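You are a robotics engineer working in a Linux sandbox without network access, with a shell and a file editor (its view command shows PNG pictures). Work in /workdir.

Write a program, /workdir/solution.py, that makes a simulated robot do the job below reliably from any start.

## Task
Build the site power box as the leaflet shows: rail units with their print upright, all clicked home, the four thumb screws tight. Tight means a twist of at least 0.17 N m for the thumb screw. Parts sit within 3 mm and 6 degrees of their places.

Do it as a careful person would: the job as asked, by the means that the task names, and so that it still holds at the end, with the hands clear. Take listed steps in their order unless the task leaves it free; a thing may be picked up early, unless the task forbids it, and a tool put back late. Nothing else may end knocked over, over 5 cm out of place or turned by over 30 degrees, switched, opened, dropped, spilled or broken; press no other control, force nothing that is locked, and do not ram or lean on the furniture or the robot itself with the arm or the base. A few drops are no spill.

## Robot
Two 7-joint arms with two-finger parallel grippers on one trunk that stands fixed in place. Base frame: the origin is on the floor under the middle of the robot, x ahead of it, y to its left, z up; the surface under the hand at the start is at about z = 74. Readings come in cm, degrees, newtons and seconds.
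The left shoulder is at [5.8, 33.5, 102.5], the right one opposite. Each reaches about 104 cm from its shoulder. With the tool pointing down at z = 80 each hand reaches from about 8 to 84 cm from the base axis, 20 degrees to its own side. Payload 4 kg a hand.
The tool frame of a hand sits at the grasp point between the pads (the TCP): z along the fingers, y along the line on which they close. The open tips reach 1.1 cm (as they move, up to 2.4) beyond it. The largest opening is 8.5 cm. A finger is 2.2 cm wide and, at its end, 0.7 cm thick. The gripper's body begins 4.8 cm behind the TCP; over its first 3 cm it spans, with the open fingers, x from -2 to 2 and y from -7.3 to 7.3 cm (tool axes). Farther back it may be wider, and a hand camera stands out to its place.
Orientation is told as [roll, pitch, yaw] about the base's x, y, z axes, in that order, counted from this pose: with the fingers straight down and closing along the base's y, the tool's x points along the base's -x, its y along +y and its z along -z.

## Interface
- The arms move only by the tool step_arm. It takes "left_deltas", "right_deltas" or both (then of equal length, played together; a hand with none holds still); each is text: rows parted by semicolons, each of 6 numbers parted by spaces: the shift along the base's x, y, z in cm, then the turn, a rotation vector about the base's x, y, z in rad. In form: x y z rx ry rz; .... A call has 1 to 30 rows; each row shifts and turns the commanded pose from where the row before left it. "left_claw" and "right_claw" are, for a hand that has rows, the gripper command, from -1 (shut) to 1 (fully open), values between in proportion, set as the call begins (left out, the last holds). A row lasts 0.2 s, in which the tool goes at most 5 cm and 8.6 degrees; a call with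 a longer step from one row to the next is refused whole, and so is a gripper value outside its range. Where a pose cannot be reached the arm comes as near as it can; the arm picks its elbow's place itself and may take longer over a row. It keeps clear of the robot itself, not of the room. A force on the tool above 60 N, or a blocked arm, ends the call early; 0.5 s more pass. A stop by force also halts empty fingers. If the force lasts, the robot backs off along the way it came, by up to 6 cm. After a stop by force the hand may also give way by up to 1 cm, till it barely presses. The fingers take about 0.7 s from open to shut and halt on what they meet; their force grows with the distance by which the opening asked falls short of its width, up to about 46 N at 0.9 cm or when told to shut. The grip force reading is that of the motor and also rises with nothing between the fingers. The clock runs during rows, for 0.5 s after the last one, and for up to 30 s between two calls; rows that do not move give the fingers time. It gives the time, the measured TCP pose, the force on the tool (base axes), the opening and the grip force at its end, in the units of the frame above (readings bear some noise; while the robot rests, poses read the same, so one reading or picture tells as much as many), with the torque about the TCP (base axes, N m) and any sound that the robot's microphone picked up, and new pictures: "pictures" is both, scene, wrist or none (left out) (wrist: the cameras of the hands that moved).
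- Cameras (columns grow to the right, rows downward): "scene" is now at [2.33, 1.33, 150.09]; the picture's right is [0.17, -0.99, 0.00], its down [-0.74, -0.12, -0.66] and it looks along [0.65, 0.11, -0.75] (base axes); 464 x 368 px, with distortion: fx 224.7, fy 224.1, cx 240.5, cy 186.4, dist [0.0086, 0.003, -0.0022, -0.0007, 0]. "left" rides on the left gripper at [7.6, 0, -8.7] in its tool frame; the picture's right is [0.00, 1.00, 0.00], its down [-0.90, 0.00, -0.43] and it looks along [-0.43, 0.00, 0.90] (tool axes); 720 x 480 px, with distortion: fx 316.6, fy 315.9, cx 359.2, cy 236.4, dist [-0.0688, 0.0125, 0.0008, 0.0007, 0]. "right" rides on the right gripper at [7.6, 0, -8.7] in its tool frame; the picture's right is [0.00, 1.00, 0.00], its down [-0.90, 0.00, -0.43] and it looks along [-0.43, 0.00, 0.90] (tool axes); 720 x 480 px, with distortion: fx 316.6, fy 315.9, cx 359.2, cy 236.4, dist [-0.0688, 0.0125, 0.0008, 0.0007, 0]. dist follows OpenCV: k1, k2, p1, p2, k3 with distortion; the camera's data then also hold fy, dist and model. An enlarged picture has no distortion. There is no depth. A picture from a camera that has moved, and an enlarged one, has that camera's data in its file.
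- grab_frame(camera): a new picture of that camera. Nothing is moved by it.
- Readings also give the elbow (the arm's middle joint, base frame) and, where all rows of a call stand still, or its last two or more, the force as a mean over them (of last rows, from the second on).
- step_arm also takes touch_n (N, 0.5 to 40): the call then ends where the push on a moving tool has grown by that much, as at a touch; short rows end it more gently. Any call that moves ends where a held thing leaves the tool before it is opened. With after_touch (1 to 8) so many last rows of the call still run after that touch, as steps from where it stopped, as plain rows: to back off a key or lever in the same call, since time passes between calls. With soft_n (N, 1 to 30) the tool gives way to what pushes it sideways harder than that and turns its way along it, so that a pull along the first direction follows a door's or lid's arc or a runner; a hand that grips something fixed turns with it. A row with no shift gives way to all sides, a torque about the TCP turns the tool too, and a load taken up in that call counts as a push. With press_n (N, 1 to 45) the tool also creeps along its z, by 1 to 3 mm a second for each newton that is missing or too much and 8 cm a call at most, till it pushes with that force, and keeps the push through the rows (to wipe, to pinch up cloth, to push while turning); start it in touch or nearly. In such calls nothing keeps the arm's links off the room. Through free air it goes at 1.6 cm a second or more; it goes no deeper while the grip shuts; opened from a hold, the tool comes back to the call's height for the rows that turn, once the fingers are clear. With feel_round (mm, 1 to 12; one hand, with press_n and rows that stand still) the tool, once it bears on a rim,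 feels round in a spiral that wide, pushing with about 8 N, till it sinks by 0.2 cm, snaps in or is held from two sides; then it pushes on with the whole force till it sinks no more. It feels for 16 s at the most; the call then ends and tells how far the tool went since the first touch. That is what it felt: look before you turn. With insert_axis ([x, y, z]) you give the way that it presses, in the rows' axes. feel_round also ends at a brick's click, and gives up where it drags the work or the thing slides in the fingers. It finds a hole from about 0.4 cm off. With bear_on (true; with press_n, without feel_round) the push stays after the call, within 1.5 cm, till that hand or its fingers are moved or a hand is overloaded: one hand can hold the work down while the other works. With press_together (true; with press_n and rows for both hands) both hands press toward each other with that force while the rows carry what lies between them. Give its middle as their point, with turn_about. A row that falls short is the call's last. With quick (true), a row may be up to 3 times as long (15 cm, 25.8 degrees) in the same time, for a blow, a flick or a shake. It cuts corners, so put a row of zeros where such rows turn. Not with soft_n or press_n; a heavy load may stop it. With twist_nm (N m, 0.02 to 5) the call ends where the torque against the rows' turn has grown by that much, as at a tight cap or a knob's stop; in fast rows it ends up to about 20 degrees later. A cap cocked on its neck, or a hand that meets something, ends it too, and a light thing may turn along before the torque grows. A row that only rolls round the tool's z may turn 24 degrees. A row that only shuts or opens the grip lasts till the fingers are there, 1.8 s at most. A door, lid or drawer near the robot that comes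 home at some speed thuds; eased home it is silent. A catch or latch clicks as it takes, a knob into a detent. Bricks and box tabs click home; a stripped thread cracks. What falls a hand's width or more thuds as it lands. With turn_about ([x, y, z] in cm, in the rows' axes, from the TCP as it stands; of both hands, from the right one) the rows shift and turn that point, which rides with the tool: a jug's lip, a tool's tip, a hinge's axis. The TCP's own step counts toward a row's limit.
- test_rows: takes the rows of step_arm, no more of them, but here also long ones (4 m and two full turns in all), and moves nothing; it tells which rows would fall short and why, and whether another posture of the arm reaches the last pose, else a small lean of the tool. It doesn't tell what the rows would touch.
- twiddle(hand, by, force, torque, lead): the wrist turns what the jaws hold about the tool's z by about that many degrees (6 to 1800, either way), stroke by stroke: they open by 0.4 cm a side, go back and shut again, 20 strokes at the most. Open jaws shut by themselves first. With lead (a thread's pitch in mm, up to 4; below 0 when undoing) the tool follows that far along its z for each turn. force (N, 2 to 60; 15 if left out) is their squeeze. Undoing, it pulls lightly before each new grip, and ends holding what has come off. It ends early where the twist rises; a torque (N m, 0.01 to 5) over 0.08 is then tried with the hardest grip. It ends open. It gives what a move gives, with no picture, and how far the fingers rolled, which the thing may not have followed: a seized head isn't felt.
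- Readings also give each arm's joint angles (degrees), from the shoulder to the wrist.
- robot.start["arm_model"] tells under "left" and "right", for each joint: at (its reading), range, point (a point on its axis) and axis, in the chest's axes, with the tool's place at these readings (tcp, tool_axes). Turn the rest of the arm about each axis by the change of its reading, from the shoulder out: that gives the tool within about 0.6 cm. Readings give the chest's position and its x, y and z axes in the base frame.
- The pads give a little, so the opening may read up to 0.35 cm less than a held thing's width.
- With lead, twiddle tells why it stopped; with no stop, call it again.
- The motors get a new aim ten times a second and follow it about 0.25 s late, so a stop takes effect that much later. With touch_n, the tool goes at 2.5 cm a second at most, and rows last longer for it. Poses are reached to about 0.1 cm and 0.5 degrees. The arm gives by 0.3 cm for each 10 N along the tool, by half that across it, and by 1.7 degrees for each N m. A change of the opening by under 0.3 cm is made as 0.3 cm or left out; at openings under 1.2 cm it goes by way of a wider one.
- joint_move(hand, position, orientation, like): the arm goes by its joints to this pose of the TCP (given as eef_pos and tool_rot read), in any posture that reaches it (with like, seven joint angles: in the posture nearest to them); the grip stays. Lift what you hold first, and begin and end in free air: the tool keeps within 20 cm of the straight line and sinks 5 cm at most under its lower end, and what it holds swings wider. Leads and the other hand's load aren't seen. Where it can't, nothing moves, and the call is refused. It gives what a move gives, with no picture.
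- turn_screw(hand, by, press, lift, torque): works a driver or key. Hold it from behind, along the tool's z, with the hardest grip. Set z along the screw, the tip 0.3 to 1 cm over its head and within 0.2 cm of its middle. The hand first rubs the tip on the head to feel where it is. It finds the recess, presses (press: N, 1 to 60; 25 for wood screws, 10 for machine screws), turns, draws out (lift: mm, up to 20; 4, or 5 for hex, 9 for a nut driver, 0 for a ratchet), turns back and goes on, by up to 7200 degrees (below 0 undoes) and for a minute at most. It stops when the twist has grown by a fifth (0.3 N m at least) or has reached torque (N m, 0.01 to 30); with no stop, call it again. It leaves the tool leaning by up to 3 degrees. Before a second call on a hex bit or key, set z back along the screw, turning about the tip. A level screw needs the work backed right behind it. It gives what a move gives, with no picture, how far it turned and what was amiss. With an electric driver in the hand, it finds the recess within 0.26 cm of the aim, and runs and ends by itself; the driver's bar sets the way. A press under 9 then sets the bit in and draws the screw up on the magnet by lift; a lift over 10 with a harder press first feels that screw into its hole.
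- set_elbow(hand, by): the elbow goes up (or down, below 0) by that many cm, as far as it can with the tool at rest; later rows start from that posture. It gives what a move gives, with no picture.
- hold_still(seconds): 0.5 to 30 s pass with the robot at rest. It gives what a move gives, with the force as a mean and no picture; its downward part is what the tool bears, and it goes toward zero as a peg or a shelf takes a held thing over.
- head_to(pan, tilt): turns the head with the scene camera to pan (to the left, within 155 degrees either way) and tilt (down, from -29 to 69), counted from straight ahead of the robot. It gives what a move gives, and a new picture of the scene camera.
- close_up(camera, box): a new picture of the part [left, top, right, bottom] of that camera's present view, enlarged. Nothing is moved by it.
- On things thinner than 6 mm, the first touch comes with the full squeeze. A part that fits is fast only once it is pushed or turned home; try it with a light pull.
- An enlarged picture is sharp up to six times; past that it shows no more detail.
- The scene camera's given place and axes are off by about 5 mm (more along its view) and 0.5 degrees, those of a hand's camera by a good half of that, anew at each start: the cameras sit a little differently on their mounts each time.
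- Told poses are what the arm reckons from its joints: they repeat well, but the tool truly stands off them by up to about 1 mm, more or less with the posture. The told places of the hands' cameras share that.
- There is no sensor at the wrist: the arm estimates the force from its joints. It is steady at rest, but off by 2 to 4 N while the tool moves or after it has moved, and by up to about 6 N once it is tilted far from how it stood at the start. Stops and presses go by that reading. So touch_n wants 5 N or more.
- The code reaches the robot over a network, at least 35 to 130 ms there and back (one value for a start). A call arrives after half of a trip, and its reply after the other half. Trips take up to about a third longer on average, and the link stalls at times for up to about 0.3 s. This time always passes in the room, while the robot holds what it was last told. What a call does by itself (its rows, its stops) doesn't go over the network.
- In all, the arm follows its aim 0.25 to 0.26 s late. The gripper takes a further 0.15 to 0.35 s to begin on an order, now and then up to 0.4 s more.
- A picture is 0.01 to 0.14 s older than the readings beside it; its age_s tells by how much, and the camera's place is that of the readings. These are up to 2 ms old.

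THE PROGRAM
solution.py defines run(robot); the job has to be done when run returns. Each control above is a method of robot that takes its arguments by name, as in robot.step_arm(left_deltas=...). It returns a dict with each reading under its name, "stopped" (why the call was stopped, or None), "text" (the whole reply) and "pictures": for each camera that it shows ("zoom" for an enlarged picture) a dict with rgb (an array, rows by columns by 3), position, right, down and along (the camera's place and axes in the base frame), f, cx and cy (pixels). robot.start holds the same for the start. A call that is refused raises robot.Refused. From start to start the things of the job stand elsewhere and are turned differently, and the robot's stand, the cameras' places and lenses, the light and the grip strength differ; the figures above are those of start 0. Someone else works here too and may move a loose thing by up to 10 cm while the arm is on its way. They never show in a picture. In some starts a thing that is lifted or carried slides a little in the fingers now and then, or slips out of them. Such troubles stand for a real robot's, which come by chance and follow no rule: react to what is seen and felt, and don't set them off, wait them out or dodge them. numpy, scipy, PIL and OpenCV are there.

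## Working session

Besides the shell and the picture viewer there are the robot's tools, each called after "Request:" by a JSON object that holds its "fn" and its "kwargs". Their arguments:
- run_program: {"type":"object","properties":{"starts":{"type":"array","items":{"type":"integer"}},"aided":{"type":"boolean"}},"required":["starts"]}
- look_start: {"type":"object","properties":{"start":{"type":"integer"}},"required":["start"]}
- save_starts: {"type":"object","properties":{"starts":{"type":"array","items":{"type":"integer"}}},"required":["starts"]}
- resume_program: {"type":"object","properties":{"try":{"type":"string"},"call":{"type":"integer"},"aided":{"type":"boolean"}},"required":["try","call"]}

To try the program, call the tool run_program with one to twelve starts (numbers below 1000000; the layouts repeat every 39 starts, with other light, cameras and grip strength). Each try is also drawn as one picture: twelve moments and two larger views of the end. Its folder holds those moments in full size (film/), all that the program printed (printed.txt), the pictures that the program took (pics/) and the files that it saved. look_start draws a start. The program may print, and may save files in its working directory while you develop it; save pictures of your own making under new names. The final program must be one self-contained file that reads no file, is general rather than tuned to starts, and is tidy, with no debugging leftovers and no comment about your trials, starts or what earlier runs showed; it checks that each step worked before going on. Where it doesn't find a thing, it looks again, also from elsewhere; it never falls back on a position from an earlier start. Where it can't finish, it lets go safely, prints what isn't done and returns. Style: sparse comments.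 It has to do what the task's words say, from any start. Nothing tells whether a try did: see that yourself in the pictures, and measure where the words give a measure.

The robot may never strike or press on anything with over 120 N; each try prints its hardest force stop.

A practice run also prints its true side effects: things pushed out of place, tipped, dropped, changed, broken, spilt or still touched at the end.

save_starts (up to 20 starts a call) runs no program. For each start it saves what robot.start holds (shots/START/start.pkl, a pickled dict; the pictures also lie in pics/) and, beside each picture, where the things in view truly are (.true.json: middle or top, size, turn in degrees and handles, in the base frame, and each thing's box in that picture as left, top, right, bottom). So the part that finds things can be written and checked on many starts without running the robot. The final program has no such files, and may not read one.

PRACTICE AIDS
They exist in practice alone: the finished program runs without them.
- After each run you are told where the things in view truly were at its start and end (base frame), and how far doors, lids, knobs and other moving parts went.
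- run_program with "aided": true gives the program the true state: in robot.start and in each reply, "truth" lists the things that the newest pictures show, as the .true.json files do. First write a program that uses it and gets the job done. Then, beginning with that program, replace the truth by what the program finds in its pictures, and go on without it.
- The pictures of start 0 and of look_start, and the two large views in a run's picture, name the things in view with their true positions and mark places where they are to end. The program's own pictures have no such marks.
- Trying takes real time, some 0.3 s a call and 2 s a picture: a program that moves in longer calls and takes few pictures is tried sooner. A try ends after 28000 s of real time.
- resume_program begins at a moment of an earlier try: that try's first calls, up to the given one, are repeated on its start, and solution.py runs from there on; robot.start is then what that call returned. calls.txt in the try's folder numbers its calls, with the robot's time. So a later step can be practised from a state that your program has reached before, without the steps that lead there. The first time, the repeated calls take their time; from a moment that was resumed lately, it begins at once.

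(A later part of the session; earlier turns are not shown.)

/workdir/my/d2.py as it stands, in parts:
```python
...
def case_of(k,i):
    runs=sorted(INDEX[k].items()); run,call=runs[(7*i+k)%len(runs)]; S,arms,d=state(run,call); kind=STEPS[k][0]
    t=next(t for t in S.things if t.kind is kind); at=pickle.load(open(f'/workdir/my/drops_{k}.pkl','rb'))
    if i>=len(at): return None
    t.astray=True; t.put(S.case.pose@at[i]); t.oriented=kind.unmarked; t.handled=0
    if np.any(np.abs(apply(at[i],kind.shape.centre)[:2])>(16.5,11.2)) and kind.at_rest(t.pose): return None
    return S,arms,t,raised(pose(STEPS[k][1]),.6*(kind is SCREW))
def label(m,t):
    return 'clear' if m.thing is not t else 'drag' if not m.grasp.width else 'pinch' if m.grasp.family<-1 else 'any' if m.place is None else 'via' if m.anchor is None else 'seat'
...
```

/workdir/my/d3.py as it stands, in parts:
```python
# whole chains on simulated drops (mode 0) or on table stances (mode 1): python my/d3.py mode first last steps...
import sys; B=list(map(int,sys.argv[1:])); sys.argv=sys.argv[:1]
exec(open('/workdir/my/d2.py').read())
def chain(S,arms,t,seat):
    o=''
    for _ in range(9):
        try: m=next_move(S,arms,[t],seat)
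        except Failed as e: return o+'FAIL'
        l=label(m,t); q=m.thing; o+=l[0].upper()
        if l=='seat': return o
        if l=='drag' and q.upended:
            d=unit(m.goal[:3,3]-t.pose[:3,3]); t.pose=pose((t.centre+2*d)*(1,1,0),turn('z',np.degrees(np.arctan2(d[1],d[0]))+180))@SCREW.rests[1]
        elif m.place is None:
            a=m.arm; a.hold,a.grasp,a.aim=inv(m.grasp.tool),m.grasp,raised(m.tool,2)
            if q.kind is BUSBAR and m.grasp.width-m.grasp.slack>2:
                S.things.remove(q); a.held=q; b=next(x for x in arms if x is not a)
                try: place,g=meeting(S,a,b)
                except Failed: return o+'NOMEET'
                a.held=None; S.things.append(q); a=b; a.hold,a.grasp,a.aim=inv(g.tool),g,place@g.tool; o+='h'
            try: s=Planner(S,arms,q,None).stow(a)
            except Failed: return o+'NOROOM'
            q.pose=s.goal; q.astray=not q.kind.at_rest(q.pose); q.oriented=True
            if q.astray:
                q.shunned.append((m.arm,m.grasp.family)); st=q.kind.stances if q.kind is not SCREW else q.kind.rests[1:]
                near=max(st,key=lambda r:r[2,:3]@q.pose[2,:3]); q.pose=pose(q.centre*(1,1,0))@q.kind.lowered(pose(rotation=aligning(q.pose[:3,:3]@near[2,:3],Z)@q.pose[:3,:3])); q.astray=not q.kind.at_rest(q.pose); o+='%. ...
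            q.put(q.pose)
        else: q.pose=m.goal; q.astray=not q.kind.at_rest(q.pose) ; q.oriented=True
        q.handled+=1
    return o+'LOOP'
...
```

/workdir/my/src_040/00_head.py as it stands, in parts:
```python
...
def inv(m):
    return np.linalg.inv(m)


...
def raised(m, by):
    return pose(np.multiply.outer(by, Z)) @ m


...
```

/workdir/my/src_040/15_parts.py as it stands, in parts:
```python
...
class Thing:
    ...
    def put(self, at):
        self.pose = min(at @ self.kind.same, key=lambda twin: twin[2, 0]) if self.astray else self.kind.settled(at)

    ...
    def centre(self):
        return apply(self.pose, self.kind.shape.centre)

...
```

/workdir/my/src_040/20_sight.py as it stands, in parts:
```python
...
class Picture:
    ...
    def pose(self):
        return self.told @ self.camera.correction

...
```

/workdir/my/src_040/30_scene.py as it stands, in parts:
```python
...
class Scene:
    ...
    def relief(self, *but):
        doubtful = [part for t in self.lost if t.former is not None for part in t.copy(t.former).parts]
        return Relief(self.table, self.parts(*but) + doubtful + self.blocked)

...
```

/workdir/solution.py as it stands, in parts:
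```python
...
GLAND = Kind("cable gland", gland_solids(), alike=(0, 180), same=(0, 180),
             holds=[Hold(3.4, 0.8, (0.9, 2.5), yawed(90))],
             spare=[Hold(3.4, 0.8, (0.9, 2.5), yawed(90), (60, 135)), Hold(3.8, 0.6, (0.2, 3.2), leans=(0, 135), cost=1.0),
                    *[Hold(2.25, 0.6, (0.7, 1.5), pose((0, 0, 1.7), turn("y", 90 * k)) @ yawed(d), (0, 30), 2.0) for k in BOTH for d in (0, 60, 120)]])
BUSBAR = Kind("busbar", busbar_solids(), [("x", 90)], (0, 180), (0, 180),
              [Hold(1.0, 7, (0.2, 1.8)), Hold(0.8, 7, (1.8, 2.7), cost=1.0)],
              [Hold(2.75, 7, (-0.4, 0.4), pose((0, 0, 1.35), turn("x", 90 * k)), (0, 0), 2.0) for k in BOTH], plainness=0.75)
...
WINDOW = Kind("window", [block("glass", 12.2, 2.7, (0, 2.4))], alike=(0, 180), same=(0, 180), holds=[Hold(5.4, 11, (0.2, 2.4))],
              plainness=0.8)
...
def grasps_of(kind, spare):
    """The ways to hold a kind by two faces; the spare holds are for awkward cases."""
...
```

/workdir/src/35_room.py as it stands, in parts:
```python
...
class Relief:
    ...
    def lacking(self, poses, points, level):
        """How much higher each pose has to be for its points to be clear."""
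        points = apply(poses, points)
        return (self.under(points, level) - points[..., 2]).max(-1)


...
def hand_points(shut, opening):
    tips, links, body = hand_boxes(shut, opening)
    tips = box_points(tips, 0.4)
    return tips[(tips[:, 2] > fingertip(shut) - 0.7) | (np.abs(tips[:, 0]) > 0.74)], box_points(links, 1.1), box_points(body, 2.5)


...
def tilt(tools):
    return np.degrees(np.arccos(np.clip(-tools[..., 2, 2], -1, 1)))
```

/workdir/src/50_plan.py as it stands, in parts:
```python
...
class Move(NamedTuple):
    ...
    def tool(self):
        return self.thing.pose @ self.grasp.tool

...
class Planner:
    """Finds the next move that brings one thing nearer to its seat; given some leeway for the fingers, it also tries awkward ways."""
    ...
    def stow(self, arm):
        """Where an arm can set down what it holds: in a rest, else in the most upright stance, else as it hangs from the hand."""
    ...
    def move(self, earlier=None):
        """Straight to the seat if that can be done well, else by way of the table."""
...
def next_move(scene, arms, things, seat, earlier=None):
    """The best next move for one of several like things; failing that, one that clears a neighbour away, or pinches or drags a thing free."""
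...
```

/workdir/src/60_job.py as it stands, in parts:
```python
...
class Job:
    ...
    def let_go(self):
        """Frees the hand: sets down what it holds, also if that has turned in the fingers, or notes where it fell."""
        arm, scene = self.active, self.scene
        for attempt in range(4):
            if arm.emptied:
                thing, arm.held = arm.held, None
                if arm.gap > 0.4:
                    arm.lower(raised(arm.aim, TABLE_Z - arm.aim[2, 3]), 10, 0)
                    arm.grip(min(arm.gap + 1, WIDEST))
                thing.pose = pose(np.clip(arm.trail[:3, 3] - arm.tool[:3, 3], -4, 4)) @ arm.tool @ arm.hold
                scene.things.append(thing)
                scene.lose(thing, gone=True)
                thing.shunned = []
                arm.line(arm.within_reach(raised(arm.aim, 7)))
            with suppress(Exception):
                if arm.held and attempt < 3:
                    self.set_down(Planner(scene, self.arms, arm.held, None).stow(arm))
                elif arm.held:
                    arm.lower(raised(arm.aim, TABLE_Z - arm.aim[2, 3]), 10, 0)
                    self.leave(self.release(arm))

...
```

```bash
cd /workdir && cp -r src my/src_045 && cat > /tmp/a.py <<'EOF'
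import sys; sys.argv=sys.argv[:1]
exec(open('/workdir/my/d2.py').read())
for k in (GLAND,WINDOW,BUSBAR):
    print(k.name)
    for s in k.stances: print(np.round(s[2,:3],2), round(s[2,3]-74,2))
    g=grasps_of(k,True); print(len(g))
EOF
python /tmp/a.py; cat my/build.sh; cat src/40_arm.py
```

```text
cable gland
[1. 0. 0.] 1.71
[0.7 0.7 0. ] 1.8
[ 0.7 -0.7  0. ] 1.8
[-0.  1.  0.] 1.9
[-0.  0.  1.] 0.0
[-0.  0. -1.] 3.4
[-0. -1.  0.] 1.9
[-0.7  0.7  0. ] 1.8
[-0.7 -0.7  0. ] 1.8
[-1.  0.  0.] 1.71
13940
window
[1. 0. 0.] 12.2
[-0.  1.  0.] 2.7
[0. 0. 1.] 0.0
[-0.  0. -1.] 2.4
[-0. -1.  0.] 2.7
[-1.  0.  0.] 12.2
1608
busbar
[0. 0. 1.] 0.0
1992
cd /workdir
if [ $# -eq 0 ]; then cat src/*.py | grep -v '  #D$' > solution.py; else cat src/*.py "$@" > solution.py; fi
python -c "import ast;ast.parse(open('solution.py').read())"


# ---------------------------------------------------------------- arms

class Kinematics:
    UPPER, FORE = 42.08, 31.43
    SWIVELS = np.arange(-45.0, 61.0, 15.0)

    def __init__(self, start, hand):
        model = start["arm_model"][hand]
        points = np.array(model["point"]) + start["chest position"]
        self.side = 1 if hand == "left" else -1
        self.signs = np.array([-self.side, 1, self.side, 1, self.side, 1, self.side])
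        self.shoulder = np.r_[points[0, :2], points[1, 2]]
        self.hand = np.linalg.norm(np.subtract(model["tcp"], model["point"][5]))
        self.limits = np.array(model["range"])
        self.flange = np.eye(3)
        self.flange = self.chain(model["at"])[0][:3, :3].T @ np.array(model["tool_axes"]).T

    def chain(self, joints):
        """Tool pose, and each joint's axis and place."""
        frame, place, axes, places = np.eye(3), self.shoulder, [], []
        for k, length in enumerate((0, 0, self.UPPER, 0, self.FORE, 0, self.hand)):
            axes.append(self.signs[k] * frame[:, 1 if k % 2 else 2])
            places.append(place)
            frame = frame @ turn("y" if k % 2 else "z", self.signs[k] * joints[k])
            place = place + length * frame[:, 2]
        return pose(place, frame @ self.flange), np.array(axes), np.array(places)

    def margin(self, joints):
        return np.minimum(joints - self.limits[:, 0], self.limits[:, 1] - joints)

    def solve(self, tools):
        """The best elbow-up posture for each tool pose, and its strain (inf when out of reach)."""
        wrist = backed(tools, self.hand)[..., None, :3, 3]
        length = np.linalg.norm(wrist - self.shoulder, axis=-1, keepdims=True)
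        out = (wrist - self.shoulder) / length
        along = (self.UPPER ** 2 - self.FORE ** 2 + length ** 2) / (2 * length)
        aside, swivel = unit(np.cross(Z, out)), np.radians(self.SWIVELS)[:, None]
        bend = np.cos(swivel) * np.cross(out, aside) + self.side * np.sin(swivel) * aside
        elbow = along * out + np.sqrt(np.maximum(self.UPPER ** 2 - along ** 2, 0)) * bend

        def polar(v):
            return np.degrees(np.arctan2(v[..., 1], v[..., 0])), np.degrees(np.arccos(np.clip(unit(v)[..., 2], -1, 1)))

        j1, j2 = polar(elbow)
        behind = np.sum(elbow[..., :2] * out[..., :2], -1) < 0
        j1, j2 = np.where(behind, j1 - 180 * np.sign(j1), j1), np.where(behind, -j2, j2)
        frame = turn("z", j1) @ turn("y", j2)
        j3, j4 = polar(np.einsum("...ji,...j->...i", frame, length * out - elbow))
        rest = np.swapaxes(frame @ turn("z", j3) @ turn("y", j4), -1, -2) @ tools[..., None, :3, :3] @ self.flange.T
        j5, j6 = polar(rest[..., 2])
        j7 = np.degrees(np.arctan2(rest[..., 2, 1], -rest[..., 2, 0]))
        joints = np.stack([j1, j2, j3, j4, j5, j6, j7], -1) * self.signs
        margin = self.margin(joints)[..., [0, 1, 2, 4, 5, 6]].min(-1)
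        slack, outward = self.UPPER + self.FORE - length[..., 0], wrist[..., 1] * self.side
        strain = (((self.SWIVELS - 7) / 35) ** 2 + (np.maximum(30 - margin, 0) / 12) ** 2 + (np.maximum(30 - j6, 0) / 12) ** 2
                  + (np.maximum(np.abs(j5) - j6 - 20, 0) / 40) ** 2
                  + (np.maximum(5 - slack, 0) / 2) ** 2 + (np.maximum(j4 - 115, 0) / 12) ** 2 + (np.minimum(outward + 8, 0) / 12) ** 2)
        in_the_way = (wrist[..., 0] < 24) & (outward < 45) | (wrist[..., 0] < 12) | (outward < -27)
        strain[(margin < 6) | (slack < 0.8) | (j4 > 136) | (j6 < 10) | in_the_way] = np.inf
        best = strain.argmin(-1)[..., None]
        return np.take_along_axis(joints, best[..., None], -2)[..., 0, :], np.take_along_axis(strain, best, -1)[..., 0]

    def strain(self, tools):
        return self.solve(tools)[1]

    def follow(self, joints, path):
        """The posture after following a path with the least joint motion, or None if a joint runs out."""
        joints = np.array(joints, float)
        for goal in path:
            for _ in range(3):
                tool, axes, places = self.chain(joints)
                jacobian = np.r_[np.cross(axes, tool[:3, 3] - places).T / 100, axes.T]
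                error = np.r_[(goal[:3, 3] - tool[:3, 3]) / 100, rotvec(goal[:3, :3] @ tool[:3, :3].T)]
                joints += np.degrees(jacobian.T @ np.linalg.solve(jacobian @ jacobian.T + 1e-5 * np.eye(6), error))
            if self.margin(joints).min() < 2 or np.linalg.norm(error) > 0.005:
                return None
        return joints


def glide(a, b, step=4.8, extra_turns=0, pivot=0.0):
    """Poses from a to b. The point pivot cm behind the tool goes straight; the roll may go the long way round."""
    a, b = backed(a, pivot), backed(b, pivot)
    swing = rotvec(aligning(a[:3, 2], b[:3, 2]))
    roll = heading((spin(swing) @ a[:3, :3]).T @ b[:3, :3]) + 360 * extra_turns
    n = int(np.ceil(max(distance(a, b), np.hypot(np.degrees(np.linalg.norm(swing)), roll) * 4.8 / 8.3, 1e-3) / step))
    t = np.arange(1, n + 1)[:, None] / n
    return list(backed(pose(a[:3, 3] + t * (b[:3, 3] - a[:3, 3]), spin(t * swing) @ a[:3, :3] @ turn("z", t[:, 0] * roll)), -pivot))


def arch(path, lacking):
    """The lowest arch over a path that gives each pose the height it lacks, in steps as long as a row allows."""
    path = np.array(path)
    heights = path[:, 2, 3] + np.maximum(lacking, 0)
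    along = np.arange(len(path))
    points = np.r_[np.c_[along, heights], [[0, 0], [along[-1], 0]]]
    knots = np.sort([k for k in ConvexHull(points).vertices if k < len(path)])
    path[:, 2, 3] = np.interp(along, knots, heights[knots])
    dense = [path[0]] + [at for a, b in zip(path, path[1:]) for at in glide(a, b, 1.0)]
    kept = dense[:1]
    for at, following in zip(dense[1:], dense[2:]):
        if distance(kept[-1], following) > 4.9 or angle(kept[-1], following) > 8.4:
            kept.append(at)
    return kept + dense[-1:]


class Arm:
    def __init__(self, robot, name, readings):
        self.robot, self.name, self.readings = robot, name, readings
        self.kinematics, self.camera = Kinematics(robot.start, name), Camera()
        self.aim, self.trail, self.opening = self.tool, self.tool, WIDEST
        self.mount = inv(self.tool) @ camera_pose(robot.start["pictures"][name])
        self.held = self.hold = self.grasp = None
        self.clicked = False

    def reading(self, key):
        return np.array(self.readings[f"{self.name}_{key}"], float)

    @property
    def tool(self):
        return pose(self.reading("eef_pos"), Rotation.from_euler("xyz", self.reading("tool_rot"), degrees=True).as_matrix() @ DOWN)

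    @property
    def gap(self):
        return float(self.reading("finger_gap"))

    @property
    def emptied(self):
        return self.held is not None and self.gap < self.grasp.width - self.grasp.slack - 0.05

    @property
    def bulk(self):
        """Points all over the hand and what it holds."""
        points = box_points(sum(hand_boxes(min(self.gap, self.opening), max(self.gap, self.opening)), []), 2.5)
        return np.vstack([points, apply(self.hold, bulk_points(self.held.kind))]) if self.held else points

    def call(self, control, **arguments):
        try:
            reply = getattr(self.robot, control)(**arguments)
        except self.robot.Refused as refusal:
            raise Failed(f"{control} was refused: {refusal}") from refusal
        self.readings.update(reply)
        self.clicked |= any("heard" in line and "snap" in line for line in reply["text"].splitlines())
        return reply

    def run(self, path, opening=None, **options):
        """Plays tool poses as rows and returns the last reply."""
        if opening is not None:
            self.opening = opening
            options[f"{self.name}_claw"] = float(np.clip(2 * opening / WIDEST - 1, -1, 1))
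        for first in range(0, len(path), 30):
            steps = list(itertools.pairwise([self.aim] + path[first:first + 30]))
            rows = [np.r_[b[:3, 3] - a[:3, 3], rotvec(b[:3, :3] @ a[:3, :3].T)] for a, b in steps]
            text = ";".join(" ".join(f"{v:.5f}" for v in row) for row in rows)
            reply = self.call("step_arm", **{f"{self.name}_deltas": text}, **options)
            self.trail, self.aim = self.aim, steps[-1][1]
            if reply["stopped"]:
                way = np.array([at for a, b in steps for at in [a] + glide(a, b, 0.05)])
                self.aim = way[np.argmin(distance(way, self.tool) + angle(way, self.tool) / 10)]
                break
        return reply

    def line(self, goal, step=4.8, **options):
        return self.run(glide(self.aim, goal, step), **options)

    def grip(self, opening):
        return self.run([self.aim], opening=opening)

    def swing(self, goal):
        joints = self.kinematics.solve(goal)[0]
        euler = Rotation.from_matrix(goal[:3, :3] @ DOWN).as_euler("xyz", degrees=True)
        self.call("joint_move", hand=self.name, position=goal[:3, 3].tolist(), orientation=euler.tolist(), like=joints.round(1).tolist())
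        self.aim = goal

    def picture(self, box, shadow=0.25):
        reply = self.call("close_up", camera=self.name, box=list(box))
        return Picture(reply["pictures"]["zoom"], self.camera, self.tool, self.gap, shadow)

    def lower(self, goal, force, near, step=2.0):
        """Goes toward goal until the hand is near it or is stopped twice at one place."""
        stop = None
        while self.line(goal, step, touch_n=force)["stopped"] and not self.emptied and distance(self.tool, goal) > near:
            if stop is not None and distance(stop, self.tool) < 0.3:
                break
            stop = self.tool
        return distance(self.tool, goal) <= near and not self.emptied

    def over(self, line, relief):
        """The rows' poses for a line of poses, lifted where the relief is in the way."""
        path = arch(line, relief.lacking(np.array(line), self.bulk, 3))
        return (glide(line[0], path[0], 3.0) if distance(line[0], path[0]) > 0.1 else []) + path[1:]

    def route(self, start, joints, goal, relief, then):
        """The shortest path over the relief to a pose above goal from which the arm can go on, best without folding the wrist over."""
        paths = [self.over([start] + glide(start, goal, 1.5, extra_turns, self.kinematics.hand), relief) for extra_turns in (0, 1, -1)]
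        folding = None
        for path in sorted(paths, key=len):
            reached = self.kinematics.follow(joints, path + [goal, *then])
            if reached is not None and self.comfortable(reached):
                if reached[5] > 0:
                    return path
                folding = folding or path
        return folding

    def within_reach(self, *tools):
        """The first of the poses that can be reached, drawn toward the shoulder as far as need be."""
        inward = unit((self.kinematics.shoulder - tools[0][:3, 3]) * (1, 1, 0))
        tools = np.concatenate([pose(np.outer([0, 1.5, 3, 4.5], inward)) @ tool for tool in tools])
        return tools[np.argmax(np.isfinite(self.kinematics.strain(tools)))]

    def comfortable(self, joints):
        elbow_up = self.kinematics.chain(joints)[2][3, 2] > self.kinematics.shoulder[2] + 2
        mirrored = joints[1] < -30 or joints[5] < -45
        return self.kinematics.margin(joints).min() > 4 and elbow_up and abs(joints[2]) < 125 and (self.held is not None or not mirrored)

    def travel(self, goal, relief, then=(), opening=None):
        """Goes to goal, or as far above it as the relief asks."""
        self.opening = self.opening if opening is None else opening
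        for remedy in (None, self.detour, self.unwind):
            if remedy:
                remedy(goal, relief, then)
            path = self.route(self.aim, self.reading("joint angles"), goal, relief, then)
            if path is not None:
                self.free(path + path[-1:], opening)
                self.aim = self.tool
                if distance(self.aim, path[-1]) < 1 and angle(self.aim, path[-1]) < 3:
                    return
        raise Failed(f"the {self.name} arm finds no way")

    def free(self, path, opening=None):
        """Plays a path on which nothing should be met or lost."""
        stopped = self.run(path, opening)["stopped"]
        if stopped or self.emptied:
            raise Failed(f"the {self.name} arm was interrupted: {stopped}")

    def hubs(self, like, relief, height=101):
        """Easy poses that are turned much like the given one, the best first."""
        level = pose((0, 0, 0), aligning(like[:3, 2], -Z) @ like[:3, :3])
        turns = np.concatenate([yawed([0, -20, 20]) @ level, pose(rotation=like[None, :3, :3])])
        places = grid([42, 50, 58], self.kinematics.side * np.array([5, 20, 35, 50]), [height])
        hubs = (pose(places)[:, None] @ turns).reshape(-1, 4, 4)
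        costs = self.kinematics.strain(hubs) + distance(hubs, like) / 20 + angle(hubs, like) / 40
        costs += relief.brink(hubs) / 4 if self.held else hubs[:, 0, 3] / 8
        return hubs[np.argsort(costs)[:np.isfinite(costs).sum()]]

    def springboards(self, goal, relief, then, height=101):
        """Hubs from which goal can be reached in their best posture, each with its path."""
        paths = ((hub, self.route(hub, self.kinematics.solve(hub)[0], goal, relief, then)) for hub in self.hubs(goal, relief, height)[:16])
        return list(itertools.islice(((hub, path) for hub, path in paths if path), 7))

    def detour(self, goal, relief, then):
        """Goes to a low hub from which goal can be reached, if there is one."""
        for hub, onward in self.springboards(goal, relief, then, 88):
            if path := self.route(self.aim, self.reading("joint angles"), hub, relief, [*onward, goal, *then]):
                return self.free(path + path[-1:])

    def unwind(self, goal, relief, then):
        """Takes a fresh posture, high above the table, from which goal can be reached."""
        fresh = self.springboards(goal, relief, then)
        if not fresh:
            raise Failed(f"the {self.name} arm finds no way")
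        inward = pose((42, self.kinematics.side * np.clip(self.aim[1, 3] * self.kinematics.side, 15, 50), 101), self.aim[:3, :3])
        joints = self.reading("joint angles")
        paths = (self.route(self.aim, joints, hub, relief, ()) for hub in [*self.hubs(self.aim, relief)[:6], inward])
        self.free(next(filter(None, paths), None) or glide(self.aim, raised(self.aim, max(0, 101 - self.aim[2, 3]))))
        for hub, _ in fresh:
            with suppress(Failed):
                return self.swing(hub)
```

```bash
cd /workdir && cat > /tmp/a.py <<'EOF'
import sys; C=list(map(int,sys.argv[1:])); sys.argv=sys.argv[:1]
src=open('/workdir/my/d3.py').read().replace("l=label(m,t); q=m.thing;","l=label(m,t); q=m.thing; print('  ',l,'%.1f'%m.cost,'up',q.pose[2,:3].round(2),'at',q.centre.round(1),'w',m.grasp.width,'tilt %.0f'%tilt(m.tool),'z in part',m.grasp.tool[:3,2].round(2),'y',m.grasp.tool[:3,1].round(2),m.arm.name);").replace("range(9)","range(4)").replace("B=list(map(int,sys.argv[1:]));","B=C;")
exec(src)
EOF
bash my/build.sh my/dbg.py; python /tmp/a.py 0 5 8 0; python /tmp/a.py 1 0 4 0; cat my/k1.py
```

```text
   any 34.9 up [-0.8  0.3 -0.5] at [64.6  8.5 76.5] w 3.8 tilt 16 z in part [0.9 0.  0.5] y [ 0. -1. -0.] right
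   any 34.6 up [-1. -0.  0.] at [ 84.8 -30.4  75.7] w 3.8 tilt 23 z in part [0.9 0.  0.4] y [ 0. -1. -0.] right
   any 34.5 up [-1. -0.  0.] at [ 84.8 -30.4  75.7] w 3.8 tilt 15 z in part [1.  0.  0.3] y [ 0. -1. -0.] right
   any 35.2 up [-1. -0.  0.] at [ 81.3 -30.4  75.7] w 3.8 tilt 8 z in part [1.  0.  0.1] y [ 0. -1. -0.] right
   any 37.3 up [-0.8 -0.3  0.5] at [69.  -8.3 77. ] w 2.25 tilt 29 z in part [ 1.   0.1 -0.1] y [-0.  -0.5 -0.9] left
   via 14.3 up [-1.  0.  0.] at [56.8 15.6 75.7] w 2.25 tilt 30 z in part [ 0.9  0.  -0.5] y [-0. -1. -0.] left
   seat 4.1 up [0. 0. 1.] at [81.3 22.6 75.7] w 3.4 tilt 15 z in part [ 0.   0.3 -1. ] y [-1.  0.  0.] left
   any 38.0 up [-0.5 -0.7  0.5] at [71.7  2.  77.1] w 2.25 tilt 33 z in part [ 0.9  0.4 -0.2] y [-0.  -0.5 -0.9] right
   any 38.3 up [-0.7 -0.7  0. ] at [ 81.1 -24.6  75.8] w 2.25 tilt 29 z in part [ 0.9  0.3 -0.2] y [-0.  -0.5 -0.9] right
   any 38.3 up [-0.7 -0.7  0. ] at [ 81.1 -24.6  75.8] w 2.25 tilt 34 z in part [ 1.   0.2 -0.1] y [-0.  -0.5 -0.9] right
   any 38.6 up [-0.7 -0.7  0. ] at [ 81.1 -24.6  75.8] w 2.25 tilt 29 z in part [ 0.9  0.3 -0.2] y [0.  0.5 0.9] right
0 cable gland {} [(5, 'A0A0A0A0LOOP'), (6, 'A0VS'), (7, 'A0A0A0A0LOOP')] 14s
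   via 8.4 up [1. 0. 0.] at [80.7 -5.  75.7] w 3.8 tilt 37 z in part [-0.8  0.  -0.6] y [0. 1. 0.] left
   seat 2.9 up [0. 0. 1.] at [70.6 18.6 75.7] w 3.4 tilt 0 z in part [ 0.  0. -1.] y [-1.  0.  0.] left
   any 40.4 up [0.7 0.7 0. ] at [44.9 34.5 75.8] w 2.25 tilt 29 z in part [-0.9 -0.3  0.2] y [ 0.  -0.5 -0.9] right
   any 37.8 up [-0.7 -0.7  0. ] at [76.1 15.1 75.8] w 2.25 tilt 29 z in part [0.9 0.3 0.2] y [-0.   0.5 -0.9] right
   any 37.8 up [-0.7 -0.7  0. ] at [76.1 15.1 75.8] w 2.25 tilt 34 z in part [1.  0.2 0.1] y [-0.   0.5 -0.9] right
   any 38.4 up [-0.7 -0.7  0. ] at [76.1 15.1 75.8] w 2.25 tilt 29 z in part [0.9 0.3 0.2] y [ 0.  -0.5  0.9] right
   any 38.9 up [ 0.7 -0.7  0. ] at [63.4 24.3 75.8] w 2.25 tilt 29 z in part [-0.9  0.3  0.2] y [-0.  -0.5  0.9] left
   any 37.7 up [-0.7  0.7  0. ] at [66.1 23.9 75.8] w 2.25 tilt 29 z in part [ 0.9 -0.3  0.2] y [0.  0.5 0.9] left
   any 38.1 up [-0.7  0.7  0. ] at [66.1 23.9 75.8] w 2.25 tilt 25 z in part [ 0.9 -0.4  0.2] y [-0.   0.5  0.9] left
   any 38.6 up [-0.7  0.7  0. ] at [66.1 23.9 75.8] w 2.25 tilt 29 z in part [ 0.9 -0.3  0.2] y [-0.  -0.5 -0.9] left
   any 33.4 up [0. 1. 0.] at [65.3 18.  75.9] w 3.4 tilt 8 z in part [-0.  -1.   0.1] y [-1.  0.  0.] left
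   any 32.9 up [-0.  1.  0.] at [66.1 20.7 75.9] w 3.4 tilt 0 z in part [-0. -1. -0.] y [-1.  0.  0.] left
   any 33.0 up [-0.  1.  0.] at [66.1 20.7 75.9] w 3.4 tilt 15 z in part [-0.  -1.   0.3] y [-1.  0.  0.] left
   any 32.9 up [-0.  1.  0.] at [66.1 20.7 75.9] w 3.4 tilt 23 z in part [-0.  -0.9  0.4] y [-1.  0.  0.] left
0 cable gland {'VS': 1} [(1, 'A0A0A0A0LOOP'), (2, 'A0A0A0A0LOOP'), (3, 'A0A0A0A0LOOP')] 18s
import sys
ARGS=sys.argv[1:]
exec(open('/workdir/my/g3.py').read().replace("__name__=='__main__'","False"))
np.set_printoptions(suppress=True,linewidth=200,precision=1)
def state(run,call):
    d=pickle.load(open(f'/workdir/runs/{run}/s{call:03d}.pkl','rb')); S=scene_of(d)
    for t,e in zip(S.things,d['things']): t.handled=e[3]
    _,arms=world(int(run.split('start')[1])%39)
    for a,v,j in zip(arms,d['arms'],d['joints']):
        a.camera.correction,a.camera.gain,a.mount,a.aim,a.opening=v; a.readings[a.name+'_joint angles']=j; a.readings[a.name+'_finger_gap']=8.5
    return S,arms,d
```

```bash
cd /workdir && export OMP_NUM_THREADS=1 OPENBLAS_NUM_THREADS=1; python /tmp/a.py 0 2 3 1 & python /tmp/a.py 0 4 8 19 > /tmp/w.txt; wait; cat /tmp/w.txt; cat src/30_scene.py
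```

```text
   pinch 9.1 up [-0.  -1.  -0.1] at [65.9 21.8 76.2] w 3.0 tilt 0 z in part [0.  1.  0.1] y [ 0.1  0.1 -1. ] left
   pinch 8.0 up [ 0. -1.  0.] at [50.3 33.9 74.5] w 3.0 tilt 0 z in part [-0.  1. -0.] y [ 0.1 -0.  -1. ] left
   pinch 6.8 up [ 0. -1.  0.] at [50.3 33.9 74.5] w 3.0 tilt 0 z in part [-0.  1. -0.] y [ 0.1 -0.  -1. ] left
   pinch 6.8 up [ 0. -1.  0.] at [50.3 33.9 74.5] w 3.0 tilt 0 z in part [-0.  1. -0.] y [ 0.1 -0.  -1. ] left
1 busbar {} [(2, 'PPPPLOOP')] 12s
   pinch 7.8 up [-0.  -0.7  0.8] at [ 66.3 -11.6  83.3] w 3.25 tilt 15 z in part [-0.   0.8 -0.6] y [ 0.  -0.6 -0.8] right
   pinch 5.1 up [-0.  1.  0.] at [ 60.1 -28.1  76.7] w 2.5 tilt 0 z in part [ 0. -1. -0.] y [ 0. -0.  1.] right
   pinch 6.6 up [-0.  1.  0.] at [ 60.1 -28.1  76.7] w 3.0 tilt 0 z in part [ 0. -1. -0.] y [-0.2 -0.   1. ] right
   pinch 7.4 up [-0.  1.  0.] at [ 63.6 -28.1  76.7] w 2.5 tilt 0 z in part [ 0. -1. -0.] y [ 0. -0.  1.] right
   seat 4.6 up [-0.1  0.1  1. ] at [62.7 -3.9 84.1] w 5.4 tilt 8 z in part [ 0.  0. -1.] y [-0. -1.  0.] right
   seat 7.3 up [-0.2  0.3  0.9] at [67.3 -6.6 83.2] w 5.4 tilt 19 z in part [ 0.3  0.  -1. ] y [-0. -1. -0.] right
   pinch 8.1 up [-0.   0.4  0.9] at [75.9 17.3 82.8] w 4.75 tilt 15 z in part [ 0.1 -0.7 -0.8] y [ 0.1 -0.7  0.7] left
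   pinch 4.7 up [-0.  1.  0.] at [71.7 44.6 76.7] w 2.5 tilt 0 z in part [-0. -1. -0.] y [-0. -0.  1.] left
   pinch 7.1 up [-0.  1.  0.] at [71.7 37.6 76.7] w 3.0 tilt 0 z in part [-0. -1. -0.] y [-0.3 -0.   1. ] left
   pinch 7.4 up [-0.  1.  0.] at [71.7 37.6 76.7] w 2.5 tilt 0 z in part [-0. -1. -0.] y [-0. -0.  1.] left
19 window {'S': 2} [(4, 'P0P0P0P0LOOP'), (7, 'P0P0P0P0LOOP')] 54s


# ---------------------------------------------------------------- the table and what is on it

LARGE = [[CASE], [COVER], [STRIP]]
SMALL = [OUTLETS + RAIL_UNITS, [BUSBAR, GLAND], [WINDOW], [SCREW]]
SURE, CONVINCING, BELIED = 0.72, 0.55, 0.4
UNSEEN = Shape([block("black", 3, 3, (0, 0.3))])


def table_middle(shot):
    """Finds the teal table top in the head camera's picture."""
    xs, ys = np.arange(0, 141.0), np.arange(-110, 111.0)
    points = apply(inv(camera_pose(shot)), grid(xs, ys, [TABLE_Z]))
    lens = np.array([[shot["f"], 0, shot["cx"]], [0, shot["fy"], shot["cy"]], [0, 0, 1.0]])
    pixels = cv2.projectPoints(points, np.zeros(3), np.zeros(3), lens, np.array(shot["dist"], float))[0]
    light = np.log(cv2.remap(np.asarray(shot["rgb"]), np.float32(pixels.reshape(len(xs), len(ys), 2)), None, cv2.INTER_LINEAR) + 5.0)
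    hue = light[..., 1:] - light[..., :1]
    sample = hue[35:95, 60:170].reshape(-1, 2)
    sample = sample[(sample[:, 0] > 0.12) & (sample[:, 0] > sample[:, 1] - 0.15)]
    teal = np.exp(-(np.linalg.norm(hue - np.median(sample[sample[:, 1] > np.median(sample[:, 1])], 0), axis=-1) / 0.15) ** 4)
    cover = cv2.boxFilter(teal, -1, tuple(int(v) for v in 2 * TABLE_HALF[::-1]), borderType=cv2.BORDER_CONSTANT)
    i, j = np.unravel_index(cover.argmax(), cover.shape)
    return np.array([xs[i], ys[j]]) - 0.5


class Scene:
    """What is believed about the things on the table."""

    def __init__(self, table):
        self.table, self.case, self.blocked = table, Thing(CASE), []
        self.things = [self.case, Thing(LEAFLET), Thing(STRIP)] + [Thing(kind) for kind, _ in STEPS]

    @property
    def known(self):
        return [t for t in self.things if t.pose is not None]

    @property
    def lost(self):
        return [t for t in self.things if t.pose is None]

    def parts(self, *but):
        return [part for t in self.known if t not in but for part in t.parts]

    def relief(self, *but):
        doubtful = [part for t in self.lost if t.former is not None for part in t.copy(t.former).parts]
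        return Relief(self.table, self.parts(*but) + doubtful + self.blocked)

    def inward(self, thing):
        return np.min(TABLE_HALF - np.abs(thing.centre[:2] - self.table))

    def block(self, place):
        """Keeps away from a place at which something unseen was felt."""
        self.blocked.append((UNSEEN, pose(np.r_[place[:2, 3], TABLE_Z])))

    def align(self, pictures):
        """Corrects the table's middle by where the pictures show its edges."""
        offsets = spaced(-6, 6, 0.2)
        for axis in (0, 1):
            rim = grid(*[(-half, half) if k == axis else spaced(6 - half, half - 6, 2) for k, half in enumerate(TABLE_HALF)], [0])
            along, scores = np.eye(3)[axis], 0
            points = np.r_[self.table, TABLE_Z] + rim + offsets[:, None, None] * along
            for picture in pictures:
                for reach in (-0.6, -0.2, 0.2, 0.6):
                    bare = likeness(picture.sample(picture.project(points + reach * np.sign(rim) * along)), 0)
                    scores -= np.sign(reach) * np.sum(bare * picture.shows(points, 15), 1)
            self.table[axis] += offsets[scores.argmax()]

    def find_leaflet(self, pictures):
        """The leaflet stands on the far half of the table and faces the robot."""
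        places = np.r_[self.table, TABLE_Z] + grid(spaced(0, 25, 0.7), spaced(-40, 40, 1.0), [0])
        poses, evidence = pose(places, turn("z", -90)), Evidence(LEAFLET, pictures, self.parts(), self.table)
        leaflet = next(t for t in self.things if t.kind is LEAFLET)
        leaflet.pose = poses[np.concatenate([evidence.scores(part, 1500) for part in np.array_split(poses, 10)]).argmax()]
        fit(leaflet, pictures, self.parts(leaflet), blurs=(1.0, *ROUGH))
        leaflet.merit = judge(leaflet, pictures, self.parts(leaflet))  #D

    def guesses(self, kind, count, pictures, single, tries):
        """Fitted poses of a kind among what the pictures leave unexplained, as (merit, thing), with so many tries at one place."""
        known, chosen, results = self.parts(), [], []
        seated, looks = self.case.seated * (kind is CASE), kind
        if seated:
            solids = kind.solids + [moved(solid, seat) for part, seat in seated for solid in part.solids]
            looks = Kind(kind.name, solids, colour="yellow" if COVER in dict(seated) else "floor")
        searches = [Search(looks, picture, known, self.table) for picture in pictures]
        spots = [(amount * (1 - 0.4 * np.abs(2 * np.divide(cell, s.own.shape) - 1).max() ** 4), k, cell)
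                 for k, s in enumerate(searches) for amount, cell in s.spots(count + 3)]
        for _, k, cell in sorted(spots, reverse=True):
            place = searches[k].places[cell]
            if len(chosen) < tries * count + 3 and sum(np.linalg.norm(place - other) < 0.7 * kind.shape.radius for other in chosen) < tries:
                chosen.append(place)
                for score, at in searches[k].best(searches[k].recentred(cell) if kind in (CASE, COVER) else cell):
                    guess = Thing(kind, at)
                    guess.seated = seated
                    if score > 0 and self.inward(guess) > -2:
                        fit(guess, [pictures[k]], known)
                        shares = [exposure(guess, p, known) if p is pictures[k] or not single else 0 for p in pictures]
                        views = [p for p, share in zip(pictures, shares) if share > 0.3]
                        if views and self.inward(guess) > -1.2:
                            fit(guess, views, known, blurs=FINE)
                            likely = min(1, 0.4 + max(shares)) * (0.7 if guess.pose[2, 2] < -0.9 else 1)
                            if self.inward(guess) < 1:
                                likely *= 1.15 if guess.centre[0] < self.table[0] - 30 else 0.8
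                            results.append((judge(guess, views, known) * likely, guess))
        return results

    def search(self, pictures, groups=(*LARGE, *SMALL), single=False, levels=(SURE, CONVINCING, CONVINCING)):
        """Looks for lost things on the table, large ones first, and takes the most convincing guesses first."""
        for group, (tries, least) in itertools.product(groups, enumerate(levels, 2)):
            wanted = [t.kind for t in self.lost if t.kind in group]
            guesses = [g for kind in dict.fromkeys(wanted) for g in self.guesses(kind, wanted.count(kind), pictures, single, tries)]
            for merit, guess in sorted(guesses, key=lambda g: -g[0]):
                thing = next((t for t in self.lost if t.kind is guess.kind), None)
                rivals = [t for t in self.known if guess.overlaps(t)]
                prevails = guess.kind in (CASE, COVER) and merit > SURE and not any(t.kind in (CASE, COVER, LEAFLET) for t in rivals)
                if thing and merit > least * guess.kind.plainness and (prevails or not rivals):
                    for rival in rivals:
                        self.lose(rival, gone=True)
                    thing.astray, thing.trust = False, 1
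                    thing.merit = merit  #D
                    self.accept(thing, guess.pose, pictures)

    def trace(self, thing, pictures, around):
        """Where near a place the pictures hint at a lost thing."""
        known = self.parts()
        amount, spot = next(Evidence(thing.kind, pictures, known, self.table).spots(around, Relief(self.table, known), 1))
        return spot if amount > 0.7 and thing.kind.shape.radius < 10 else around

    def hunt(self, thing, pictures, around):
        """Looks near a place for a thing in any pose, also on top of others; a free pose that it has yields only to a clearly better one."""
        def tried(at, favour=0.0, spread=ANYHOW):
            guess = Thing(kind, at)
            fit(guess, pictures, known, spread, blurs=FINE if favour else ROUGH)
            merit, hints, points = judge(guess, pictures, known), evidence.scores(guess.pose[None], 1000)[0], apply(guess.pose, skin)
            free = np.mean(relief.under(points, 0) - points[:, 2] > 0.5) < 0.03
            possible = (hints > 0.02 or free and merit > SURE) and points[:, 2].min() > TABLE_Z - 0.5
            return merit * possible, max(hints, 0), favour * free + 0.02 * guess.pose[2, 2], guess.pose

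        def ranked(trials):
            most = max(0.1, *(hints for _, hints, _, _ in trials))
            return sorted(trials, key=lambda trial: -trial[0] - 0.5 * trial[1] / most - trial[2])

        kind, known, skin = thing.kind, self.parts(thing), thing.kind.shape.surface(250)[0]
        relief, evidence = Relief(self.table, known), Evidence(kind, pictures, known, self.table)
        spots = list(evidence.spots(around if thing.pose is None else thing.centre, relief, 3))
        found = [candidate for amount, spot in spots if amount >= 0.6 * spots[0][0] for candidate in evidence.poses(spot, relief)]
        starts = [at for _, at in sorted(found, key=lambda candidate: -candidate[0])[:14]]
        if self.case.pose is not None:
            starts += [raised(self.case.pose @ pose(place), 0.4) for wanted, place in STEPS[len(self.case.seated):][:1] if wanted is kind]
        trials = ranked([tried(at) for at in starts])
        flips = [pose(skin.mean(0)) @ pose(rotation=turn(axis, 180)) @ pose(-skin.mean(0)) for axis in "xyz"]
        trials = ranked(trials + [tried(trial[3] @ flip) for trial in trials[:4] for flip in flips])
        for shakes in np.random.default_rng(0).normal(size=(4, 6, 6)) * ANYHOW:
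            if 0.2 < trials[0][0] < 0.85 * kind.plainness:
                middle = trials[0][3] @ pose(skin.mean(0))
                trials = ranked(trials + [tried(middle @ twist(shake) @ pose(-skin.mean(0))) for shake in shakes])
        if thing.pose is not None:
            self.refit(thing, pictures, known)
            trials = ranked(trials + [tried(thing.pose, 0.12, NUDGED / 10)])
        merit, _, _, at = trials[0]
        thing.merit, thing.score = trials[0][:2]  #D
        if merit > CONVINCING * kind.plainness:
            on_another = any(thing.copy(at).overlaps(other) for other in self.known if other is not thing)
            thing.astray, thing.oriented, thing.trust = on_another or not kind.at_rest(at), kind.unmarked, 1
            self.accept(thing, at, pictures)

    def recheck(self, pictures):
        """Takes back lost things that are still where they were; they are less readily doubted again."""
        for thing in self.lost:
            trial, others = thing.copy(thing.former), self.parts()
            if thing.former is not None and (views := [p for p in pictures if exposure(trial, p, others) > 0.4]):
                merit = self.refit(trial, views, others)
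                thing.merit = merit  #D
                if merit > CONVINCING * thing.kind.plainness:
                    thing.trust += 1
                    self.accept(thing, trial.pose, views)

    def confirm(self, picture, focus, carried=()):
        """Refits the things near a point that the picture shows; those that it belies are lost."""
        for thing in self.known:
            if thing.kind is LEAFLET or np.linalg.norm(thing.centre - focus) > 13 + thing.kind.shape.radius:
                continue
            trial, others = thing.copy(thing.pose), self.parts(thing) + list(carried)
            share = exposure(thing, picture, others) * (2 if thing.kind.shape.radius > 10 else 1)
            if share > 0.35:
                merit = self.refit(trial, [picture], others)
                thing.merit = merit  #D
                if merit * thing.trust < BELIED * thing.kind.plainness * min(1, share + 0.2):
                    self.lose(thing)
                elif share > 0.5 or thing is self.case:
                    self.accept(thing, trial.pose, [picture], carried)
            elif share > 0.08 and thing is self.case:
                fit(trial, [picture], others, NUDGED * (0.3, 0.3, 1, 1, 1, 0.05), blurs=FINE)
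                thing.put(trial.pose)

    @staticmethod
    def refit(thing, pictures, others):
        """Fits a thing near its pose; a screw that seems to lie level may also be tipped down, or stand on its head."""
        if thing.astray:
            return refit(thing, pictures, others, ANYHOW / 5, ANYHOW / 2)
        merit = refit(thing, pictures, others, NUDGED, NUDGED)
        if thing.kind is SCREW and abs(thing.pose[2, 2]) < 0.5:
            tipping = inv(SCREW.rests[1]) @ SCREW.rests[3]
            rival = thing.copy(thing.pose @ (tipping if thing.pose[2, 2] < 0.15 else inv(tipping)))
            if (better := refit(rival, pictures, others, NUDGED, NUDGED)) > merit + 0.1:
                thing.pose, merit = rival.pose, better
            rival.pose = pose(apply(thing.pose, 3.1 * Z) * (1, 1, 0)) @ SCREW.rests[2]
            fit(rival, pictures, others)
            gain = 3 * (explained(rival, pictures, others, thing) - explained(thing, pictures, others, thing)) - 0.1 * thing.toppled
            if (better := judge(rival, pictures, others)) > max(merit - gain, BELIED):
                thing.pose, merit = rival.pose, better
        return merit

    def accept(self, thing, at, pictures, carried=()):
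        thing.put(at)
        thing.oriented |= orient(thing, [p for p in pictures if p.shows(thing.centre)], self.parts(thing) + list(carried))
        thing.put(thing.pose)

    def lose(self, thing, gone=False):
        """Gives up a thing's pose; unless it is known to be gone from there, that pose is checked again first."""
        thing.last, thing.former, thing.pose = thing.centre, None if gone else thing.pose, None
        thing.oriented = thing.kind.unmarked

    def strangers(self, picture, carried=()):
        """Places on the table where the picture shows something unexplained."""
        search = Search(SCREW, picture, self.parts() + list(carried), self.table)
        inside = np.all(np.abs(search.places[..., :2] - self.table) < TABLE_HALF - 3, -1)
        odd = cv2.erode(np.uint8(search.free & inside & (search.bare < 0.02)), np.ones((6, 6)), borderValue=0)
        _, _, stats, middles = cv2.connectedComponentsWithStats(odd)
        return [search.places[int(row), int(column)] for (column, row), size in zip(middles[1:], stats[1:, 4]) if size > 25]
```

```bash
cd /workdir && cat > /tmp/b.py <<'EOF'
import sys; sys.argv=sys.argv[:1]
exec(open('/workdir/my/d2.py').read())
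S,arms,t,seat=case_of(1,2)
m=next_move(S,arms,[t],seat); a=m.arm; a.hold,a.grasp,a.aim=inv(m.grasp.tool),m.grasp,raised(m.tool,2)
s=Planner(S,arms,t,None).stow(a); t.pose=s.goal; t.astray=False; t.put(t.pose); print(t.pose)
P=Planner(S,arms,t,seat,leeway=0.1)
tools=t.pose@P.grasps.tools
ok=(tilt(tools)<70)&(np.abs(tools[:,2,1])<.2); print(ok.sum(), Counter(zip(P.grasps.widths[ok],tilt(tools[ok]).round())))
for lv in range(3):
    print(lv,sorted(round(float(P.relief.lacking(tools[k],hand_points(P.grasps.widths[k],P.grasps.openings[k])[lv],lv)),2) for k in np.flatnonzero(ok))[:20])
print(np.isfinite(P.taking).sum(), P.move().cost)
print([(o.kind.name,o.centre.round()) for o in S.known if np.linalg.norm(o.centre-t.centre)<15])
EOF
python /tmp/b.py
```

```text
[[-0.8 -0.   0.6 49.5]
 [-0.6 -0.  -0.8 34.9]
 [ 0.  -1.   0.  74.5]
 [ 0.   0.   0.   1. ]]
92 Counter({(np.float64(2.75), np.float64(0.0)): 92})
0 [-0.58, -0.58, -0.58, -0.58, -0.42, -0.42, -0.42, -0.42, -0.28, -0.28, -0.28, -0.28, -0.12, -0.12, -0.12, -0.12, 0.02, 0.02, 0.02, 0.02]
1 [-1.24, -1.24, -1.24, -1.24, -1.24, -1.24, -1.24, -1.24, 1.4, 1.4, 1.4, 1.4, 1.55, 1.55, 1.55, 1.55, 1.7, 1.7, 1.7, 1.7]
2 [-6.44, -6.44, -6.44, -6.44, -6.29, -6.29, -6.29, -6.29, -6.14, -6.14, -6.14, -6.14, -5.99, -5.99, -5.99, -5.99, -5.84, -5.84, -5.84, -5.84]
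0 inf
[('busbar', array([50., 34., 74.]))]
```

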